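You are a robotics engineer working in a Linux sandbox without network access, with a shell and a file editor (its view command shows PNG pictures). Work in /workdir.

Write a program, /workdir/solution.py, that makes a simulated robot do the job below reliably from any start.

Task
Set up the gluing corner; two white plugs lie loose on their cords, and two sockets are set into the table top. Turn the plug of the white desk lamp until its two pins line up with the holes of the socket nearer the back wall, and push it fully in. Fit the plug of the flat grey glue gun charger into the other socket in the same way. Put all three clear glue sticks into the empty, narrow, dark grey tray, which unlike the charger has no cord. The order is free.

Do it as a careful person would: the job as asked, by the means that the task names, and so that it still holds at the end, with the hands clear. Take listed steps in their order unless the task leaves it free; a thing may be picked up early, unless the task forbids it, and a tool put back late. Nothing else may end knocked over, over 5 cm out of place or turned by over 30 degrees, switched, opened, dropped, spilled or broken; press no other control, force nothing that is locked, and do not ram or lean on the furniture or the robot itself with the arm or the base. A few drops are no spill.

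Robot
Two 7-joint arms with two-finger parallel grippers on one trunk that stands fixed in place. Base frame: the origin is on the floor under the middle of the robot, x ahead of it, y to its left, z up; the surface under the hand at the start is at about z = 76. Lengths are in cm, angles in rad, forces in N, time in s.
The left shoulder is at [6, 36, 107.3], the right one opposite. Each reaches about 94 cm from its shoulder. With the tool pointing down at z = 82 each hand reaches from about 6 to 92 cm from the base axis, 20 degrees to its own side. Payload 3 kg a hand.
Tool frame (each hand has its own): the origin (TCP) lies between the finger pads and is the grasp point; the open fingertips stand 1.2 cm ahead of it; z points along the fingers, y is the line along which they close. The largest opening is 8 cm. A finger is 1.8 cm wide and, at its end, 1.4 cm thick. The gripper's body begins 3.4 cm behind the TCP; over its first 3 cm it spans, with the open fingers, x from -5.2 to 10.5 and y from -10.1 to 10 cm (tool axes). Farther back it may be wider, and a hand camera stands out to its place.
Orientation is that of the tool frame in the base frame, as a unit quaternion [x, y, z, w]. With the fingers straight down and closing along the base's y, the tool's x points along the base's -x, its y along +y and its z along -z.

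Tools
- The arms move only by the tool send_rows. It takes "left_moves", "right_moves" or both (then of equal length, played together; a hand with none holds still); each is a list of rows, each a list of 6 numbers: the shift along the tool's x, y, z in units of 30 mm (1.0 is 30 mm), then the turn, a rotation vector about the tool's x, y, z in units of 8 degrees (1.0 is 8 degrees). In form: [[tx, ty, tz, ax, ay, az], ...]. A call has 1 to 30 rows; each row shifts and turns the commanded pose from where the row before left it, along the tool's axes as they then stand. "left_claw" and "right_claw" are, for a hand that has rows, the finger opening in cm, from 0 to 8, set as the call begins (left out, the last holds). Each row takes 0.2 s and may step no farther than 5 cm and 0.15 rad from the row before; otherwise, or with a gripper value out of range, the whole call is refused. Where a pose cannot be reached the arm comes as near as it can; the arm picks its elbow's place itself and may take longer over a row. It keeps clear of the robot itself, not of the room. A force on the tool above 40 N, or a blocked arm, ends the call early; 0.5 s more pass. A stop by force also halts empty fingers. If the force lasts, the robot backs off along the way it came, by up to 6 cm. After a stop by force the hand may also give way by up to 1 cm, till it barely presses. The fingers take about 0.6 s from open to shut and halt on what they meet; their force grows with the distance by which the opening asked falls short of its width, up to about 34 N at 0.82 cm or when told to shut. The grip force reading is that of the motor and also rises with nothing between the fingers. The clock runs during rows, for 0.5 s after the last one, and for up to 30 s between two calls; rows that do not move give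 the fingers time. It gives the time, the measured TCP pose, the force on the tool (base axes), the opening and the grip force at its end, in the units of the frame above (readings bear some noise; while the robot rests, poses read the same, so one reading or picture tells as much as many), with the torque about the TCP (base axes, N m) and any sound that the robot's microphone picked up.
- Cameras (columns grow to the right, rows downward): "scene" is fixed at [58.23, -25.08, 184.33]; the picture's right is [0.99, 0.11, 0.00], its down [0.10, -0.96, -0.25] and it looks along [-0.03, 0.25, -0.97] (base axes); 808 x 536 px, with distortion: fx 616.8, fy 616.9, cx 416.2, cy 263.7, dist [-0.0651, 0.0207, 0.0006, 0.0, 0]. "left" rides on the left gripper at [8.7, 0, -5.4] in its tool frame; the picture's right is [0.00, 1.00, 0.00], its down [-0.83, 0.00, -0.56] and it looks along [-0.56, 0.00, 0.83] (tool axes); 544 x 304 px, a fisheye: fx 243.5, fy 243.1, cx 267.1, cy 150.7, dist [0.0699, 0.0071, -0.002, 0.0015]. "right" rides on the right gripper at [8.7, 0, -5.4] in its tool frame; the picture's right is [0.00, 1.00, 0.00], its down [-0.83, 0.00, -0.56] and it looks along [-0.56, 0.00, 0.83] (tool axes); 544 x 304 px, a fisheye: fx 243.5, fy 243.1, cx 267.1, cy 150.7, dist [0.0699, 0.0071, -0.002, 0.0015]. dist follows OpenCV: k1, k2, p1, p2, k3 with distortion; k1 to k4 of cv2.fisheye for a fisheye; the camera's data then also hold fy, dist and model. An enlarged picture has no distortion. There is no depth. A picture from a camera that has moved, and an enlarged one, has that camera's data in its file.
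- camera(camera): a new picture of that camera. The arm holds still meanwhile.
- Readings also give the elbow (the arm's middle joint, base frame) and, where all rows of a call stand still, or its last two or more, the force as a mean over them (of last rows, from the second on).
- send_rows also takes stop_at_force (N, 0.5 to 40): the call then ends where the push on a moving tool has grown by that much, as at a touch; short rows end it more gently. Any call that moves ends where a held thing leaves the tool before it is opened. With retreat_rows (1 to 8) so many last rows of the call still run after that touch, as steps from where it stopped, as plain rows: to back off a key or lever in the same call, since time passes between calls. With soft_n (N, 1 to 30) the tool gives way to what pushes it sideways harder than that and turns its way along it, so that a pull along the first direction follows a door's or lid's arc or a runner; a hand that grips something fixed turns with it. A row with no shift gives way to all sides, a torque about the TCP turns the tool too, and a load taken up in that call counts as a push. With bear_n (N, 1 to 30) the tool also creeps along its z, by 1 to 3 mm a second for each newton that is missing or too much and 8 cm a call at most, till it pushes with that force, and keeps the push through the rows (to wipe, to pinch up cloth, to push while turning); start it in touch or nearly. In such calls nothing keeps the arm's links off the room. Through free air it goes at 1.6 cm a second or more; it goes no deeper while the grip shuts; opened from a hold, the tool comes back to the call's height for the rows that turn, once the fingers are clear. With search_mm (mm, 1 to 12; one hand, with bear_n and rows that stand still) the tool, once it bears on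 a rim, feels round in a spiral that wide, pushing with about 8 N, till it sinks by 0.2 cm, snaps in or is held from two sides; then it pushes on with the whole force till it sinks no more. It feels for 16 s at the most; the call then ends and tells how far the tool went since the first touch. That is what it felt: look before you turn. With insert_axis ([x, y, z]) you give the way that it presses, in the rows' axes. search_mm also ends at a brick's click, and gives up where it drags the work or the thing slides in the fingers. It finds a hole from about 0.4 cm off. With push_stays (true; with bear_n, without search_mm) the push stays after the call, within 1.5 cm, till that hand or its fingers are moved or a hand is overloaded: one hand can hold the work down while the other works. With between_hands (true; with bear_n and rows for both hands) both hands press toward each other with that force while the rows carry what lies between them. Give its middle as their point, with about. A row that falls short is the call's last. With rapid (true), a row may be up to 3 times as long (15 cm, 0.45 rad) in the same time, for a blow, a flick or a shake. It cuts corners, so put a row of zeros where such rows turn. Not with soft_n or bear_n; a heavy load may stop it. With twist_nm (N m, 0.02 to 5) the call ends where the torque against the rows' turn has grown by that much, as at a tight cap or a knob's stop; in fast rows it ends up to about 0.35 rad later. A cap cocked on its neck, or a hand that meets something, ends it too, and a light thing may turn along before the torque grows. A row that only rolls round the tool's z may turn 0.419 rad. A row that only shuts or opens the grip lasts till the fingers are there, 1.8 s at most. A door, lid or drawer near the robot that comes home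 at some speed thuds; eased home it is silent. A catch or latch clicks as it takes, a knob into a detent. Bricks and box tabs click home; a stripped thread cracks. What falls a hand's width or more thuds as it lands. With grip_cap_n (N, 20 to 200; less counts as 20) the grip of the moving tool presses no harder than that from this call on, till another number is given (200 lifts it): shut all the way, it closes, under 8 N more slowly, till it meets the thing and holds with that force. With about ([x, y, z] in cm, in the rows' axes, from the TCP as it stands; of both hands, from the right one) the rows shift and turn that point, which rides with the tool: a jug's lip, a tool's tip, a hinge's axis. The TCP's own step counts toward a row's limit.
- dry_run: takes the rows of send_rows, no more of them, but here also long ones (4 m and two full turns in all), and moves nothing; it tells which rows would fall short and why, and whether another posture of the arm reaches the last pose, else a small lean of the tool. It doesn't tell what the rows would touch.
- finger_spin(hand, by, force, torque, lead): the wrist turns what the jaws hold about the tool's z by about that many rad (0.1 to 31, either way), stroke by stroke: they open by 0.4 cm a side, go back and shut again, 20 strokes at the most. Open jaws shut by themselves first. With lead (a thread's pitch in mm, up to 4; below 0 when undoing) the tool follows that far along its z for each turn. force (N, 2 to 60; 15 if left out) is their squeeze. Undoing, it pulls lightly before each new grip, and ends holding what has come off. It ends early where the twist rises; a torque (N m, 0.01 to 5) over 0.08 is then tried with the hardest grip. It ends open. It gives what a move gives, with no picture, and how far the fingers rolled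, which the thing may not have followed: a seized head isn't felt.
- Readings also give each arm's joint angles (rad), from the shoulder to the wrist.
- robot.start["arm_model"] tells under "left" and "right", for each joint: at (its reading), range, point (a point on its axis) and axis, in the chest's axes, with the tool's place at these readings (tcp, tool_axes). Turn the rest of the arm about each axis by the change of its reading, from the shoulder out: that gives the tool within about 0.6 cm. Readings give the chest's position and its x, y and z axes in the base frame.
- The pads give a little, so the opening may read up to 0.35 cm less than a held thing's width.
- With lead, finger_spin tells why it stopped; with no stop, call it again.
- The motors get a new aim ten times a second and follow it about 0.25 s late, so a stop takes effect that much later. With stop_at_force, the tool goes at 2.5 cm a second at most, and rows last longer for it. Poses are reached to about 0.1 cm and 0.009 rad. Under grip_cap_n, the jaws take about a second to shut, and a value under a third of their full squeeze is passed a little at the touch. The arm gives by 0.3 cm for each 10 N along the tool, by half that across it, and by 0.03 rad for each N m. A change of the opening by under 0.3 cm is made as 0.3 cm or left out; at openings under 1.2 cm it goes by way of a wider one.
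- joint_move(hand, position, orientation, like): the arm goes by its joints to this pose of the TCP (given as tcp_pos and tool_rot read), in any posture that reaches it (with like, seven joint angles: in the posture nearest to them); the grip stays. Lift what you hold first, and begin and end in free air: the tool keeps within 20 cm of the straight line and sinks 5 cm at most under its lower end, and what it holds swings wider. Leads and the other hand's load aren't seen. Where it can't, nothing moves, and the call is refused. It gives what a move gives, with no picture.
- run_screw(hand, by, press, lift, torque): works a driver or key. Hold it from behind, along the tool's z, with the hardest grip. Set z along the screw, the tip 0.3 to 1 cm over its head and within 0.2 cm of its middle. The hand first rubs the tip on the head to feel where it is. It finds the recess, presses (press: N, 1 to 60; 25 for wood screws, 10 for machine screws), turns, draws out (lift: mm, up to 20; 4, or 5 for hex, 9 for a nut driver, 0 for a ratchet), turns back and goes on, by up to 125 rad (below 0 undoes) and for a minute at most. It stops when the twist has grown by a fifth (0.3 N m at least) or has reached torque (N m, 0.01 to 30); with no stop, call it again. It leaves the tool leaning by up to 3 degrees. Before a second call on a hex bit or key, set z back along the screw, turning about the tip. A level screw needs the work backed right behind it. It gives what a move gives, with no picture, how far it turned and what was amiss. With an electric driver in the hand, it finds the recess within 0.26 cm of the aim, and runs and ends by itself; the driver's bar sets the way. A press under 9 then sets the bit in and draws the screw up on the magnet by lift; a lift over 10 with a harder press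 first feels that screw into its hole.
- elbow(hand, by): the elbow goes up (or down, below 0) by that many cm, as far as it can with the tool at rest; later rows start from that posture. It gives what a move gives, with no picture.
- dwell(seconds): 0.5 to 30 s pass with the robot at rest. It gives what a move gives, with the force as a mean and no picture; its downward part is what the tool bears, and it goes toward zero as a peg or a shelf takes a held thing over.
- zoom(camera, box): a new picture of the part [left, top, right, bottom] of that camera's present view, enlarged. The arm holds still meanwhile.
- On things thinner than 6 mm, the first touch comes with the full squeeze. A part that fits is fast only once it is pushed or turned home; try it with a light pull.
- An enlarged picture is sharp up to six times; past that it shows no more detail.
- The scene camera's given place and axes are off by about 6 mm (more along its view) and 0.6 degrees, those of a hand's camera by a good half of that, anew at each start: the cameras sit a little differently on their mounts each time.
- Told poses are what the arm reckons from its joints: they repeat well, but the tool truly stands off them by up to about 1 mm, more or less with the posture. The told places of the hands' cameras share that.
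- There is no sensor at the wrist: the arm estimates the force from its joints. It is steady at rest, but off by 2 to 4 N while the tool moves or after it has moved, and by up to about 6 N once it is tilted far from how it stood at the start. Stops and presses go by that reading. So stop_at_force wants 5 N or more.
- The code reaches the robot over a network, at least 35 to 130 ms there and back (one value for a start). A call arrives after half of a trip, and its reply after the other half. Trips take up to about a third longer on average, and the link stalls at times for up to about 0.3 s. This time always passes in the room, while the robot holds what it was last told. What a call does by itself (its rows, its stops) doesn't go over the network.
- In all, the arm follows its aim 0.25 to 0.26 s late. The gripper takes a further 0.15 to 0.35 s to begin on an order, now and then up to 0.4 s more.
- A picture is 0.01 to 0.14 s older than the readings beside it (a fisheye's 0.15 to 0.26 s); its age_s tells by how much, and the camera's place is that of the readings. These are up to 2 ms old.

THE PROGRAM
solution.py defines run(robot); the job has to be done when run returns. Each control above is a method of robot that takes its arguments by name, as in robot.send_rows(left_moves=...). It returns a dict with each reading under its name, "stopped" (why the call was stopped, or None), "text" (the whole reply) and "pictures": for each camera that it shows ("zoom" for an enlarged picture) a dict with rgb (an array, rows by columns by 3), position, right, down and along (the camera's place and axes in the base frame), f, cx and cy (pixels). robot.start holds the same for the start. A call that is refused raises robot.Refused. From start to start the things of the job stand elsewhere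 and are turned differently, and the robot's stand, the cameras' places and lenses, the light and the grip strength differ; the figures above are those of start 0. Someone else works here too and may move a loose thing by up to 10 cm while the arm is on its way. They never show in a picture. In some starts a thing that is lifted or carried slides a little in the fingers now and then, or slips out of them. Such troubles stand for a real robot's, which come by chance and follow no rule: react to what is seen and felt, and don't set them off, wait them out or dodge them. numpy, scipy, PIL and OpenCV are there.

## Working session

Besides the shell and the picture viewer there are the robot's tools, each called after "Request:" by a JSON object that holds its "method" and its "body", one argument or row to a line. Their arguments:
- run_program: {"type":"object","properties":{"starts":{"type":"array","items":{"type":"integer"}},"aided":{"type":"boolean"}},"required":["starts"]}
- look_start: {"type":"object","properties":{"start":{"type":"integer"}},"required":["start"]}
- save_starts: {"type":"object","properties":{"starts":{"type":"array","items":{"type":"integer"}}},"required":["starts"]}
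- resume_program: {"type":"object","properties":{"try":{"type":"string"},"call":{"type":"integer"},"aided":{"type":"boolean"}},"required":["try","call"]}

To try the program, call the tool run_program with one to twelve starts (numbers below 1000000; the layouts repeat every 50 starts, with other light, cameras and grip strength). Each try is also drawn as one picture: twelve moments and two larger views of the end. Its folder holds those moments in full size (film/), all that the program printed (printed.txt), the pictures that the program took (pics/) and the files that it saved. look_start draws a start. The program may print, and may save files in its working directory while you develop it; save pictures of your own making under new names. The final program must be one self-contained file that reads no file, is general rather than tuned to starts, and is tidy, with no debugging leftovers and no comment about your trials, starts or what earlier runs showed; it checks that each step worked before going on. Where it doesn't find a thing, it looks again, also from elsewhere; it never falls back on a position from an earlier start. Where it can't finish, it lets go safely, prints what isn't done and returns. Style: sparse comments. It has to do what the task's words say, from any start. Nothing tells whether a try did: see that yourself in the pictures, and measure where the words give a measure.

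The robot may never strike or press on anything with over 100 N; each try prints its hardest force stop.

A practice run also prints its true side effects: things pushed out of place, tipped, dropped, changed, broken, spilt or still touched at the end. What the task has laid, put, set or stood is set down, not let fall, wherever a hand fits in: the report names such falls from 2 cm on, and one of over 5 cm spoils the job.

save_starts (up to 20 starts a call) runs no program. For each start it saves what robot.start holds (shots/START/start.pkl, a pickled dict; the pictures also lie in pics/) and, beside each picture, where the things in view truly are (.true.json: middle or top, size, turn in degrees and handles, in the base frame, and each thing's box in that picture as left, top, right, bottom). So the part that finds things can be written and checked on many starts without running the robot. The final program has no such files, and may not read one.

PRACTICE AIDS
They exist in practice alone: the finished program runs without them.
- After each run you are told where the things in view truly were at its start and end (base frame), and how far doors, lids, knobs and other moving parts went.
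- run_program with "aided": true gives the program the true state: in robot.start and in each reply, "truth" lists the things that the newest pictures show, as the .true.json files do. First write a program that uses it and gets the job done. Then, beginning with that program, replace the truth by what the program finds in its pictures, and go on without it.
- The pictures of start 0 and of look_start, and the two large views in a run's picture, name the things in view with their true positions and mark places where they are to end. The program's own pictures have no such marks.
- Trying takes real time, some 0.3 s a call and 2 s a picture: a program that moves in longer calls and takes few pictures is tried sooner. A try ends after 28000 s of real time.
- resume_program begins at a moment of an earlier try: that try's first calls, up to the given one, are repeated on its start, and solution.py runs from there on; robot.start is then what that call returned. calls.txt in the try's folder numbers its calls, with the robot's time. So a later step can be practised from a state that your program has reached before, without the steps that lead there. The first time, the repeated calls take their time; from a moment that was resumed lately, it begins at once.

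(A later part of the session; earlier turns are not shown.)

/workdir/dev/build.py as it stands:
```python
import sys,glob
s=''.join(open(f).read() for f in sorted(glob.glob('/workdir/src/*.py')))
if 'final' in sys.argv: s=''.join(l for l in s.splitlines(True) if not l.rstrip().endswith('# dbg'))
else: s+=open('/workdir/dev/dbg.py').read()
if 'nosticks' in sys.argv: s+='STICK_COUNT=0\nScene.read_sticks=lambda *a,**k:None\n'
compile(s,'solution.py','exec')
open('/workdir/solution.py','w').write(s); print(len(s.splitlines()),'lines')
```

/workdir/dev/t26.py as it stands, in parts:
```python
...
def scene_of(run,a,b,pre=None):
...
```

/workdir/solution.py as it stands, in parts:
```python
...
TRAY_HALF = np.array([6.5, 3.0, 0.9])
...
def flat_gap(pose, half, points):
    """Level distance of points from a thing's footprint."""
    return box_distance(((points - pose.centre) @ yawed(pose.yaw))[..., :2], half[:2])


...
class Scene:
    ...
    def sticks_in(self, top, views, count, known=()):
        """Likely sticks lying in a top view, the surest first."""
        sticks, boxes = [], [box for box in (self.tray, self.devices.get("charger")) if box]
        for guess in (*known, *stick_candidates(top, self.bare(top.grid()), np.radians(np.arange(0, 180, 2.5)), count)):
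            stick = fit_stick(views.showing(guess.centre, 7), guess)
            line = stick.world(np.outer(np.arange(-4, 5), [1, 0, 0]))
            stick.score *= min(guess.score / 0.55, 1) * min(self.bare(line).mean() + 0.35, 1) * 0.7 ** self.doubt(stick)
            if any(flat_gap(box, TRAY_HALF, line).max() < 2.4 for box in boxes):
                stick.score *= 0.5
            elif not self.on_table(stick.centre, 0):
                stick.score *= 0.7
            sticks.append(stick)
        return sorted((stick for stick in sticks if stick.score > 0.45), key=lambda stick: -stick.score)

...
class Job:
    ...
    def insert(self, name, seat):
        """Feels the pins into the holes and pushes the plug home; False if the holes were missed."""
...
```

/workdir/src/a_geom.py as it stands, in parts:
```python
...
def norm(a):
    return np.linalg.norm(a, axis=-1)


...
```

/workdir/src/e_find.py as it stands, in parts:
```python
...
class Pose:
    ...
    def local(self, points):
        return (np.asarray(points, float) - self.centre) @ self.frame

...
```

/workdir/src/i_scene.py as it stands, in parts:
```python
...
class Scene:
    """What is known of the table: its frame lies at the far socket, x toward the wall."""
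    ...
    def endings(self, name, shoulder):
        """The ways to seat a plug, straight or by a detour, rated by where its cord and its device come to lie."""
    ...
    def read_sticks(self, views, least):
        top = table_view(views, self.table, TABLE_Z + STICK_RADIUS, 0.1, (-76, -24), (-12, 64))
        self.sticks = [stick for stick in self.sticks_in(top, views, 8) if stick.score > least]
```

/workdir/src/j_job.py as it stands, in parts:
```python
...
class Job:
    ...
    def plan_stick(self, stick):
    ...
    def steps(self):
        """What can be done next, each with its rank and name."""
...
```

View /workdir/dev/b.png

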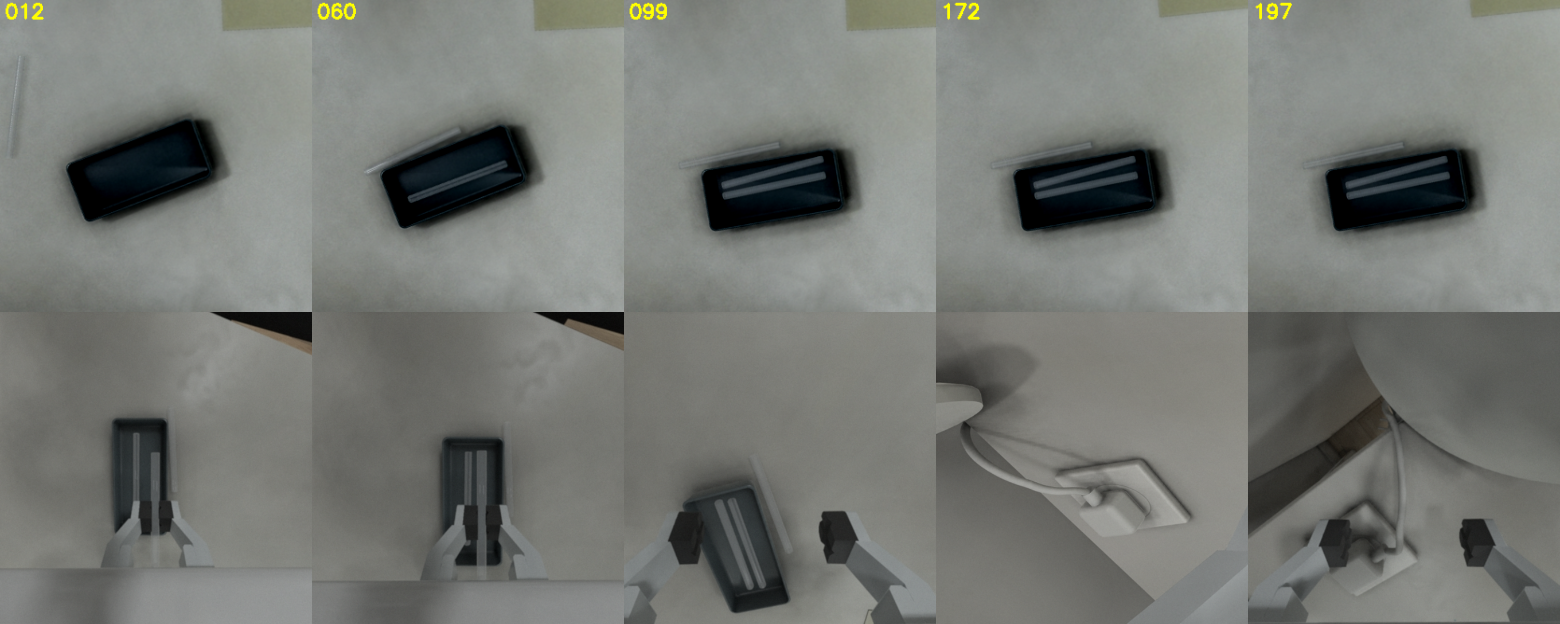

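```bash
cd /workdir && sed -n '/def survey/,/def look_at_plug/p' src/j_job.py | grep -v '# dbg'; sed -n '/^def pairings/,/^def plan_carry/p' src/h_*.py | grep -v '# dbg'; grep -n -A14 "^def hand_spheres" src/*.py | cut -d- -f3-; cd dev; cat > t31.py <<'E'
from t26 import *
G=Scene.endings.__globals__
G['note']=lambda *a: print('   ',*a) if a[0] in('sticks','plan') else None
for a in (59,98,171,196):
    J,S,V=scene_of('093_start743',a,a+7)
    S.read_sticks(V,0.5); print(a,[(s.centre.round(1),round(np.degrees(s.yaw)),round(s.score,2)) for s in S.sticks], S.tray.centre)
    if len(S.plugs)==2: print('ranks',[(round(r,2),n) for r,n,_ in J.steps()])
    for s in S.sticks:
        if norm(s.centre-S.tray.centre)<8 and a<150:
            J.stowed=2; p=J.plan_stick(s); print(' local',S.tray.local(s.centre),p and (p.handling.opening,np.degrees(p.skew),p.cost))
E
time python3 t31.py
```

```text
    def survey(self):
        for arm in self.rig.arms:
            self.park(arm)
        camera = self.rig.overhead
        views = Survey(camera, camera.tiles(self.scene.area(), 0.08))
        self.scene.read_lamp(views)
        self.scene.read_light(views[0])
        self.scene.read_boxes(views)
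        self.scene.read_plugs(views)
        self.scene.read_sticks(views, 0.8 * (self.stowed >= STICK_COUNT))
        if self.stowed:
            self.scene.read_rim(views)
        return views

    def missing(self):
        """The readers for what is still needed but has not been seen."""
        scene = self.scene
        if len(scene.plugs) < len(PLUGS):
            yield scene.read_plugs
        if self.stowed < STICK_COUNT and not scene.tray:
            yield scene.read_boxes
        if self.stowed < STICK_COUNT and not scene.sticks:
            yield functools.partial(scene.read_sticks, least=0)

    def search(self, lookout):
        """Looks for what is missing with the nearer hand's camera, above the fingers in its picture."""
        spot, area = self.scene.table.world([*lookout, 0]), self.scene.area()
        arm, other = sorted(self.rig.arms, key=lambda arm: norm(spot - arm.chain.shoulder))
        out = bearing(spot - arm.chain.shoulder)
        self.park(other)
        self.travel(arm, Pose(spot - 6 * heading(out) + 26 * UP, tool_frame(out + np.pi)), 6.0)
        arm.camera.calibrate()
        views = Survey(arm.camera, arm.camera.tiles(area[norm(area - spot) < 18], 0.08))
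        views[0].size = views[0].size * [1, 0.7]
        for read in self.missing():
            read(views)

    def look_at_plug(self, arm, plug):
def pairings(arm, blocks, handling, thing, goals, skew=0.0, container=()):
    """The grasps that can be taken, with their waypoints, and their costs and waypoints at each goal."""
    centres, frames, costs = gathered(handling.grasps, "centre", "frame", "score")
    centres, frames = thing.world(centres), yawed(skew) @ thing.frame @ frames
    costs += standing_cost(arm, [*blocks, *container], centres, frames, handling.opening)
    costs += 0.2 * max(-arm.side * thing.centre[1] - 0.2 * thing.centre[0], 0)
    open_ = np.flatnonzero(costs < BLOCKED)
    if not len(open_):
        return [], np.zeros((0, 6)), np.zeros((0, len(goals))), None
    grasps, picks = [handling.grasps[k] for k in open_], waypoint(centres[open_], frames[open_])
    there, places = placings(arm, blocks, handling, grasps, picks, goals)
    return grasps, picks, costs[open_, None] + there, places


Plan = collections.namedtuple("Plan", "cost arm handling grasp skew goal")


def plan_move(arms, blocks, handling, thing, goals, skews=(0.0,), limit=BLOCKED, container=()):
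    """The best plan for moving a thing, or None.

    Fingers that close at a skew turn the thing square. The container's blocks count only at the grasp."""
    best = Plan(limit, None, None, None, None, None)
    for skew, arm in itertools.product(skews, arms):
        grasps, picks, costs, places = pairings(arm, blocks, handling, thing, goals, skew, container)
        costs = costs + 20 * skew ** 2 + (skew != 0)
        order = np.argsort(costs, axis=None)
        for first in range(0, min(240, len(order)), 40):
            g, k = np.unravel_index(order[first:first + 40], costs.shape)
            hopeful = costs[g, k] + 0.5 < best.cost
            if not hopeful.any():
                break
            g, k = g[hopeful], k[hopeful]
            used, which = np.unique(g, return_inverse=True)
            coming, joints, _ = plan_travel(arm, blocks, picks[used], handling.opening)
            total = costs[g, k] + coming[which]
            open_ = total < best.cost
            if not open_.any():
                continue
            g, k = g[open_], k[open_]
            load = handling.load(*gathered([grasps[i] for i in g], "centre", "frame"))
            total = total[open_] + routes(arm.chain, joints[which[open_]], picks[g], places[g, k], handling.lifts,
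                                          blocks, handling.release, load, gathered(goals, "via")[0][k])[0]
            i = total.argmin()
            if total[i] < best.cost:
                best = Plan(total[i], arm, handling, grasps[g[i]], skew, goals[k[i]])
    return best if best.arm else None


def plan_carry(arm, blocks, handling, grasp, goals):
src/b_kin.py:84:def hand_spheres(gap):
    """Spheres (centres in the tool frame, radii) that cover the hand, its camera and fingers."""
    balls = [(x, y, z, 1.2) for y in (-9, -6.8, -4.5, -2.2, 0, 2.2, 4.5, 6.8, 9)
             for z, w in ((-4.7, 0.8), (-7.2, 1.0), (-9.5, 1.6)) for x in (-w, w)]
    balls += [(x, y, z, 0.6) for x in (-4.7, -3.2) for y in (-1.4, 0, 1.4) for z in (-5.0, -6.4, -7.8)]
    balls += [(9.1, 0, -6.7, 2.2), (6.3, 0, -8.3, 1.0), (-4.6, 4.6, -12.6, 2.8), (-4.6, -4.6, -12.6, 1.0)]
    body = len(balls)
    for s in (-1, 1):
        balls += [(x, s * (gap / 2 + y), z, 0.4) for x in (-0.5, 0.5) for y in (0.4, 1.0) for z in (0.8, 0)]
        balls += [(0, s * (gap / 2 + y), z, r) for y, z, r in ((1.2, -1.2, 0.95), (1.8, -2.5, 1.05))]
    balls = np.array(balls)
    return balls[:, :3], balls[:, 3], body


    sticks [([-49.9, 12.6], 0.27), ([-56.9, 18.8], 0.5), ([-54.9, 55.0], 0.15), ([-46.8, -4.1], 1.0), ([-51.3, 20.7], -0.09), ([-24.1, 0.8], -0.0), ([-51.3, 59.8], 0.09), ([-54.7, 61.4], -0.43)]
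59 [(array([ 48.4, -24.4,  76.4]), 83, 1.0)] [45.35 -3.52 77.  ]
ranks [(0.0, 'sticks'), (np.float64(0.98), 'lamp'), (np.float64(1.92), 'charger')]
    sticks [([-55.9, 18.3], 0.38), ([-24.1, -0.8], 0.04), ([-55.3, 55.7], 0.18), ([-49.6, 11.5], 0.41), ([-50.2, 19.0], 0.04), ([-51.4, 61.7], 0.11), ([-56.4, 60.3], -0.45), ([-43.8, -7.4], -0.03)]
98 [] [45.61 -5.02 77.  ]
ranks [(np.float64(0.98), 'lamp'), (np.float64(1.92), 'charger')]
    sticks [([-56.0, 18.3], 0.26), ([-55.4, 58.7], 0.13), ([-49.7, 11.4], 0.42), ([-42.2, 55.9], 0.16), ([-23.9, 0.7], 0.15), ([-33.3, 56.9], 0.19), ([-52.3, 61.7], 0.14), ([-50.5, 18.9], 0.04)]
171 [] [45.62 -5.01 77.  ]
ranks [(np.float64(0.1), 'lamp'), (np.float64(1.0), 'charger')]
    sticks [([-55.9, 18.3], 0.41), ([-54.6, 58.3], -0.53), ([-49.6, 11.4], 0.41), ([-50.0, 18.9], -0.45), ([-31.8, -4.5], -0.22), ([-52.4, 61.4], -0.39), ([-24.0, -0.8], 0.14), ([-27.6, -5.7], -0.67)]
196 [] [45.62 -5.01 77.  ]
ranks [(np.float64(0.1), 'lamp'), (np.float64(1.0), 'charger')]
real	1m35.700s
user	1m35.371s
sys	0m2.099s
```

```bash
cd /workdir && python3 - <<'E'
import sys; sys.path.insert(0,'dev'); from ed import *
sub(I,'''            if any(flat_gap(box, TRAY_HALF, line).max() < 2.4 for box in boxes):
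                stick.score *= 0.5
''','''            beside = [box for box in boxes if flat_gap(box, TRAY_HALF, line).max() < 2.4]
            if beside:
                juts_out = np.abs(beside[0].local(line)[:, 0]).max() > TRAY_HALF[0]
                stick.score *= 0.72 if juts_out else 0.5
''')
E
grep -n "^TRAY_HALF" src/*.py; python3 dev/build.py final && awk 'length>120' solution.py; grep -c -E "dbg|note\(|dump\(|DEBUG" solution.py; diff dev/solution_final_090.py solution.py; cp solution.py dev/solution_final_094.py; cp -r src dev/src_bak_094; cd dev; cat > t31.py <<'E'
from t26 import *
G=Scene.endings.__globals__
G['note']=lambda *a: print('   ',*a) if a[0] in('sticks','plan','ending') else None
if sys.argv[1]=='a':
    J,S,V=scene_of('093_start743',98,105); S.read_sticks(V,0.0)
    for s in S.sticks:
        J.stowed=2; p=J.plan_stick(s); print(' local',S.tray.local(s.centre),p and (p.handling.opening,np.degrees(p.skew),p.cost,p.grasp.centre))
else:
    J,S,V=scene_of('093_start748',83,90); print([(round(r,2),n) for r,n,_ in J.steps()]); S.endings('lamp',J.rig.arms[0].chain.shoulder)
E
(python3 t31.py a > /tmp/a.txt 2>&1 &  python3 t31.py b > /tmp/b.txt 2>&1; wait); cat /tmp/a.txt /tmp/b.txt
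```

```text
src/e_find.py:7:TRAY_HALF = np.array([6.5, 3.0, 0.9])
2748 lines
0
1688a1689,1691
>     def on_cabinet(self, name):
>         return name in self.devices and self.devices[name].centre[2] > CABINET_Z - 2
> 
1930a1934
>                 costs += 3 * self.on_cabinet(name) * self.drag(name, way)
1965,1966c1969,1972
<             if any(flat_gap(box, TRAY_HALF, line).max() < 2.4 for box in boxes):
<                 stick.score *= 0.5
---
>             beside = [box for box in boxes if flat_gap(box, TRAY_HALF, line).max() < 2.4]
>             if beside:
>                 juts_out = np.abs(beside[0].local(line)[:, 0]).max() > TRAY_HALF[0]
>                 stick.score *= 0.72 if juts_out else 0.5
2682c2688
<         """How much the other plug, its cord and the charger are in this one's way."""
---
>         """How much speaks for the other plug going first: chiefly that it, its cord or the charger is in the way."""
2686c2692
<         crowded = scene.cord_gap(OTHER[name], np.array([socket.centre, plug.centre])) < 3.5
---
>         crowded = scene.cord_gap(OTHER[name], np.array([socket.centre, plug.centre, plug.centre])) < [3.5, 3.5, 1.8]
2688c2694,2695
<         return crowded @ [0.8, 0.3] + covered + 0.04 * scene.tangled(name) * norm(plug.centre - socket.centre)
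---
>         towed = scene.tangled(name) * norm(plug.centre - socket.centre)
>         return crowded @ [0.8, 0.3, 1.0] + covered + 0.04 * towed + 0.3 * scene.on_cabinet(name)
    sticks [([-55.9, 18.3], 0.55), ([-24.1, -0.8], 0.04), ([-55.3, 55.7], 0.18), ([-49.6, 11.5], 0.41), ([-50.2, 19.0], 0.04), ([-51.4, 61.7], 0.11), ([-56.4, 60.3], -0.45), ([-43.8, -7.4], -0.03)]
 local [-3.48  4.14 -0.65] (5.0, np.float64(-20.0), np.float64(7.183070477036591), array([-3.5 ,  0.  ,  1.17]))
[(np.float64(0.4), 'lamp'), (np.float64(0.2), 'charger')]
    ending -175 20.756981721325687 20.756981721325687 [-6.18 -3.33] [0. 0. 0.]
```

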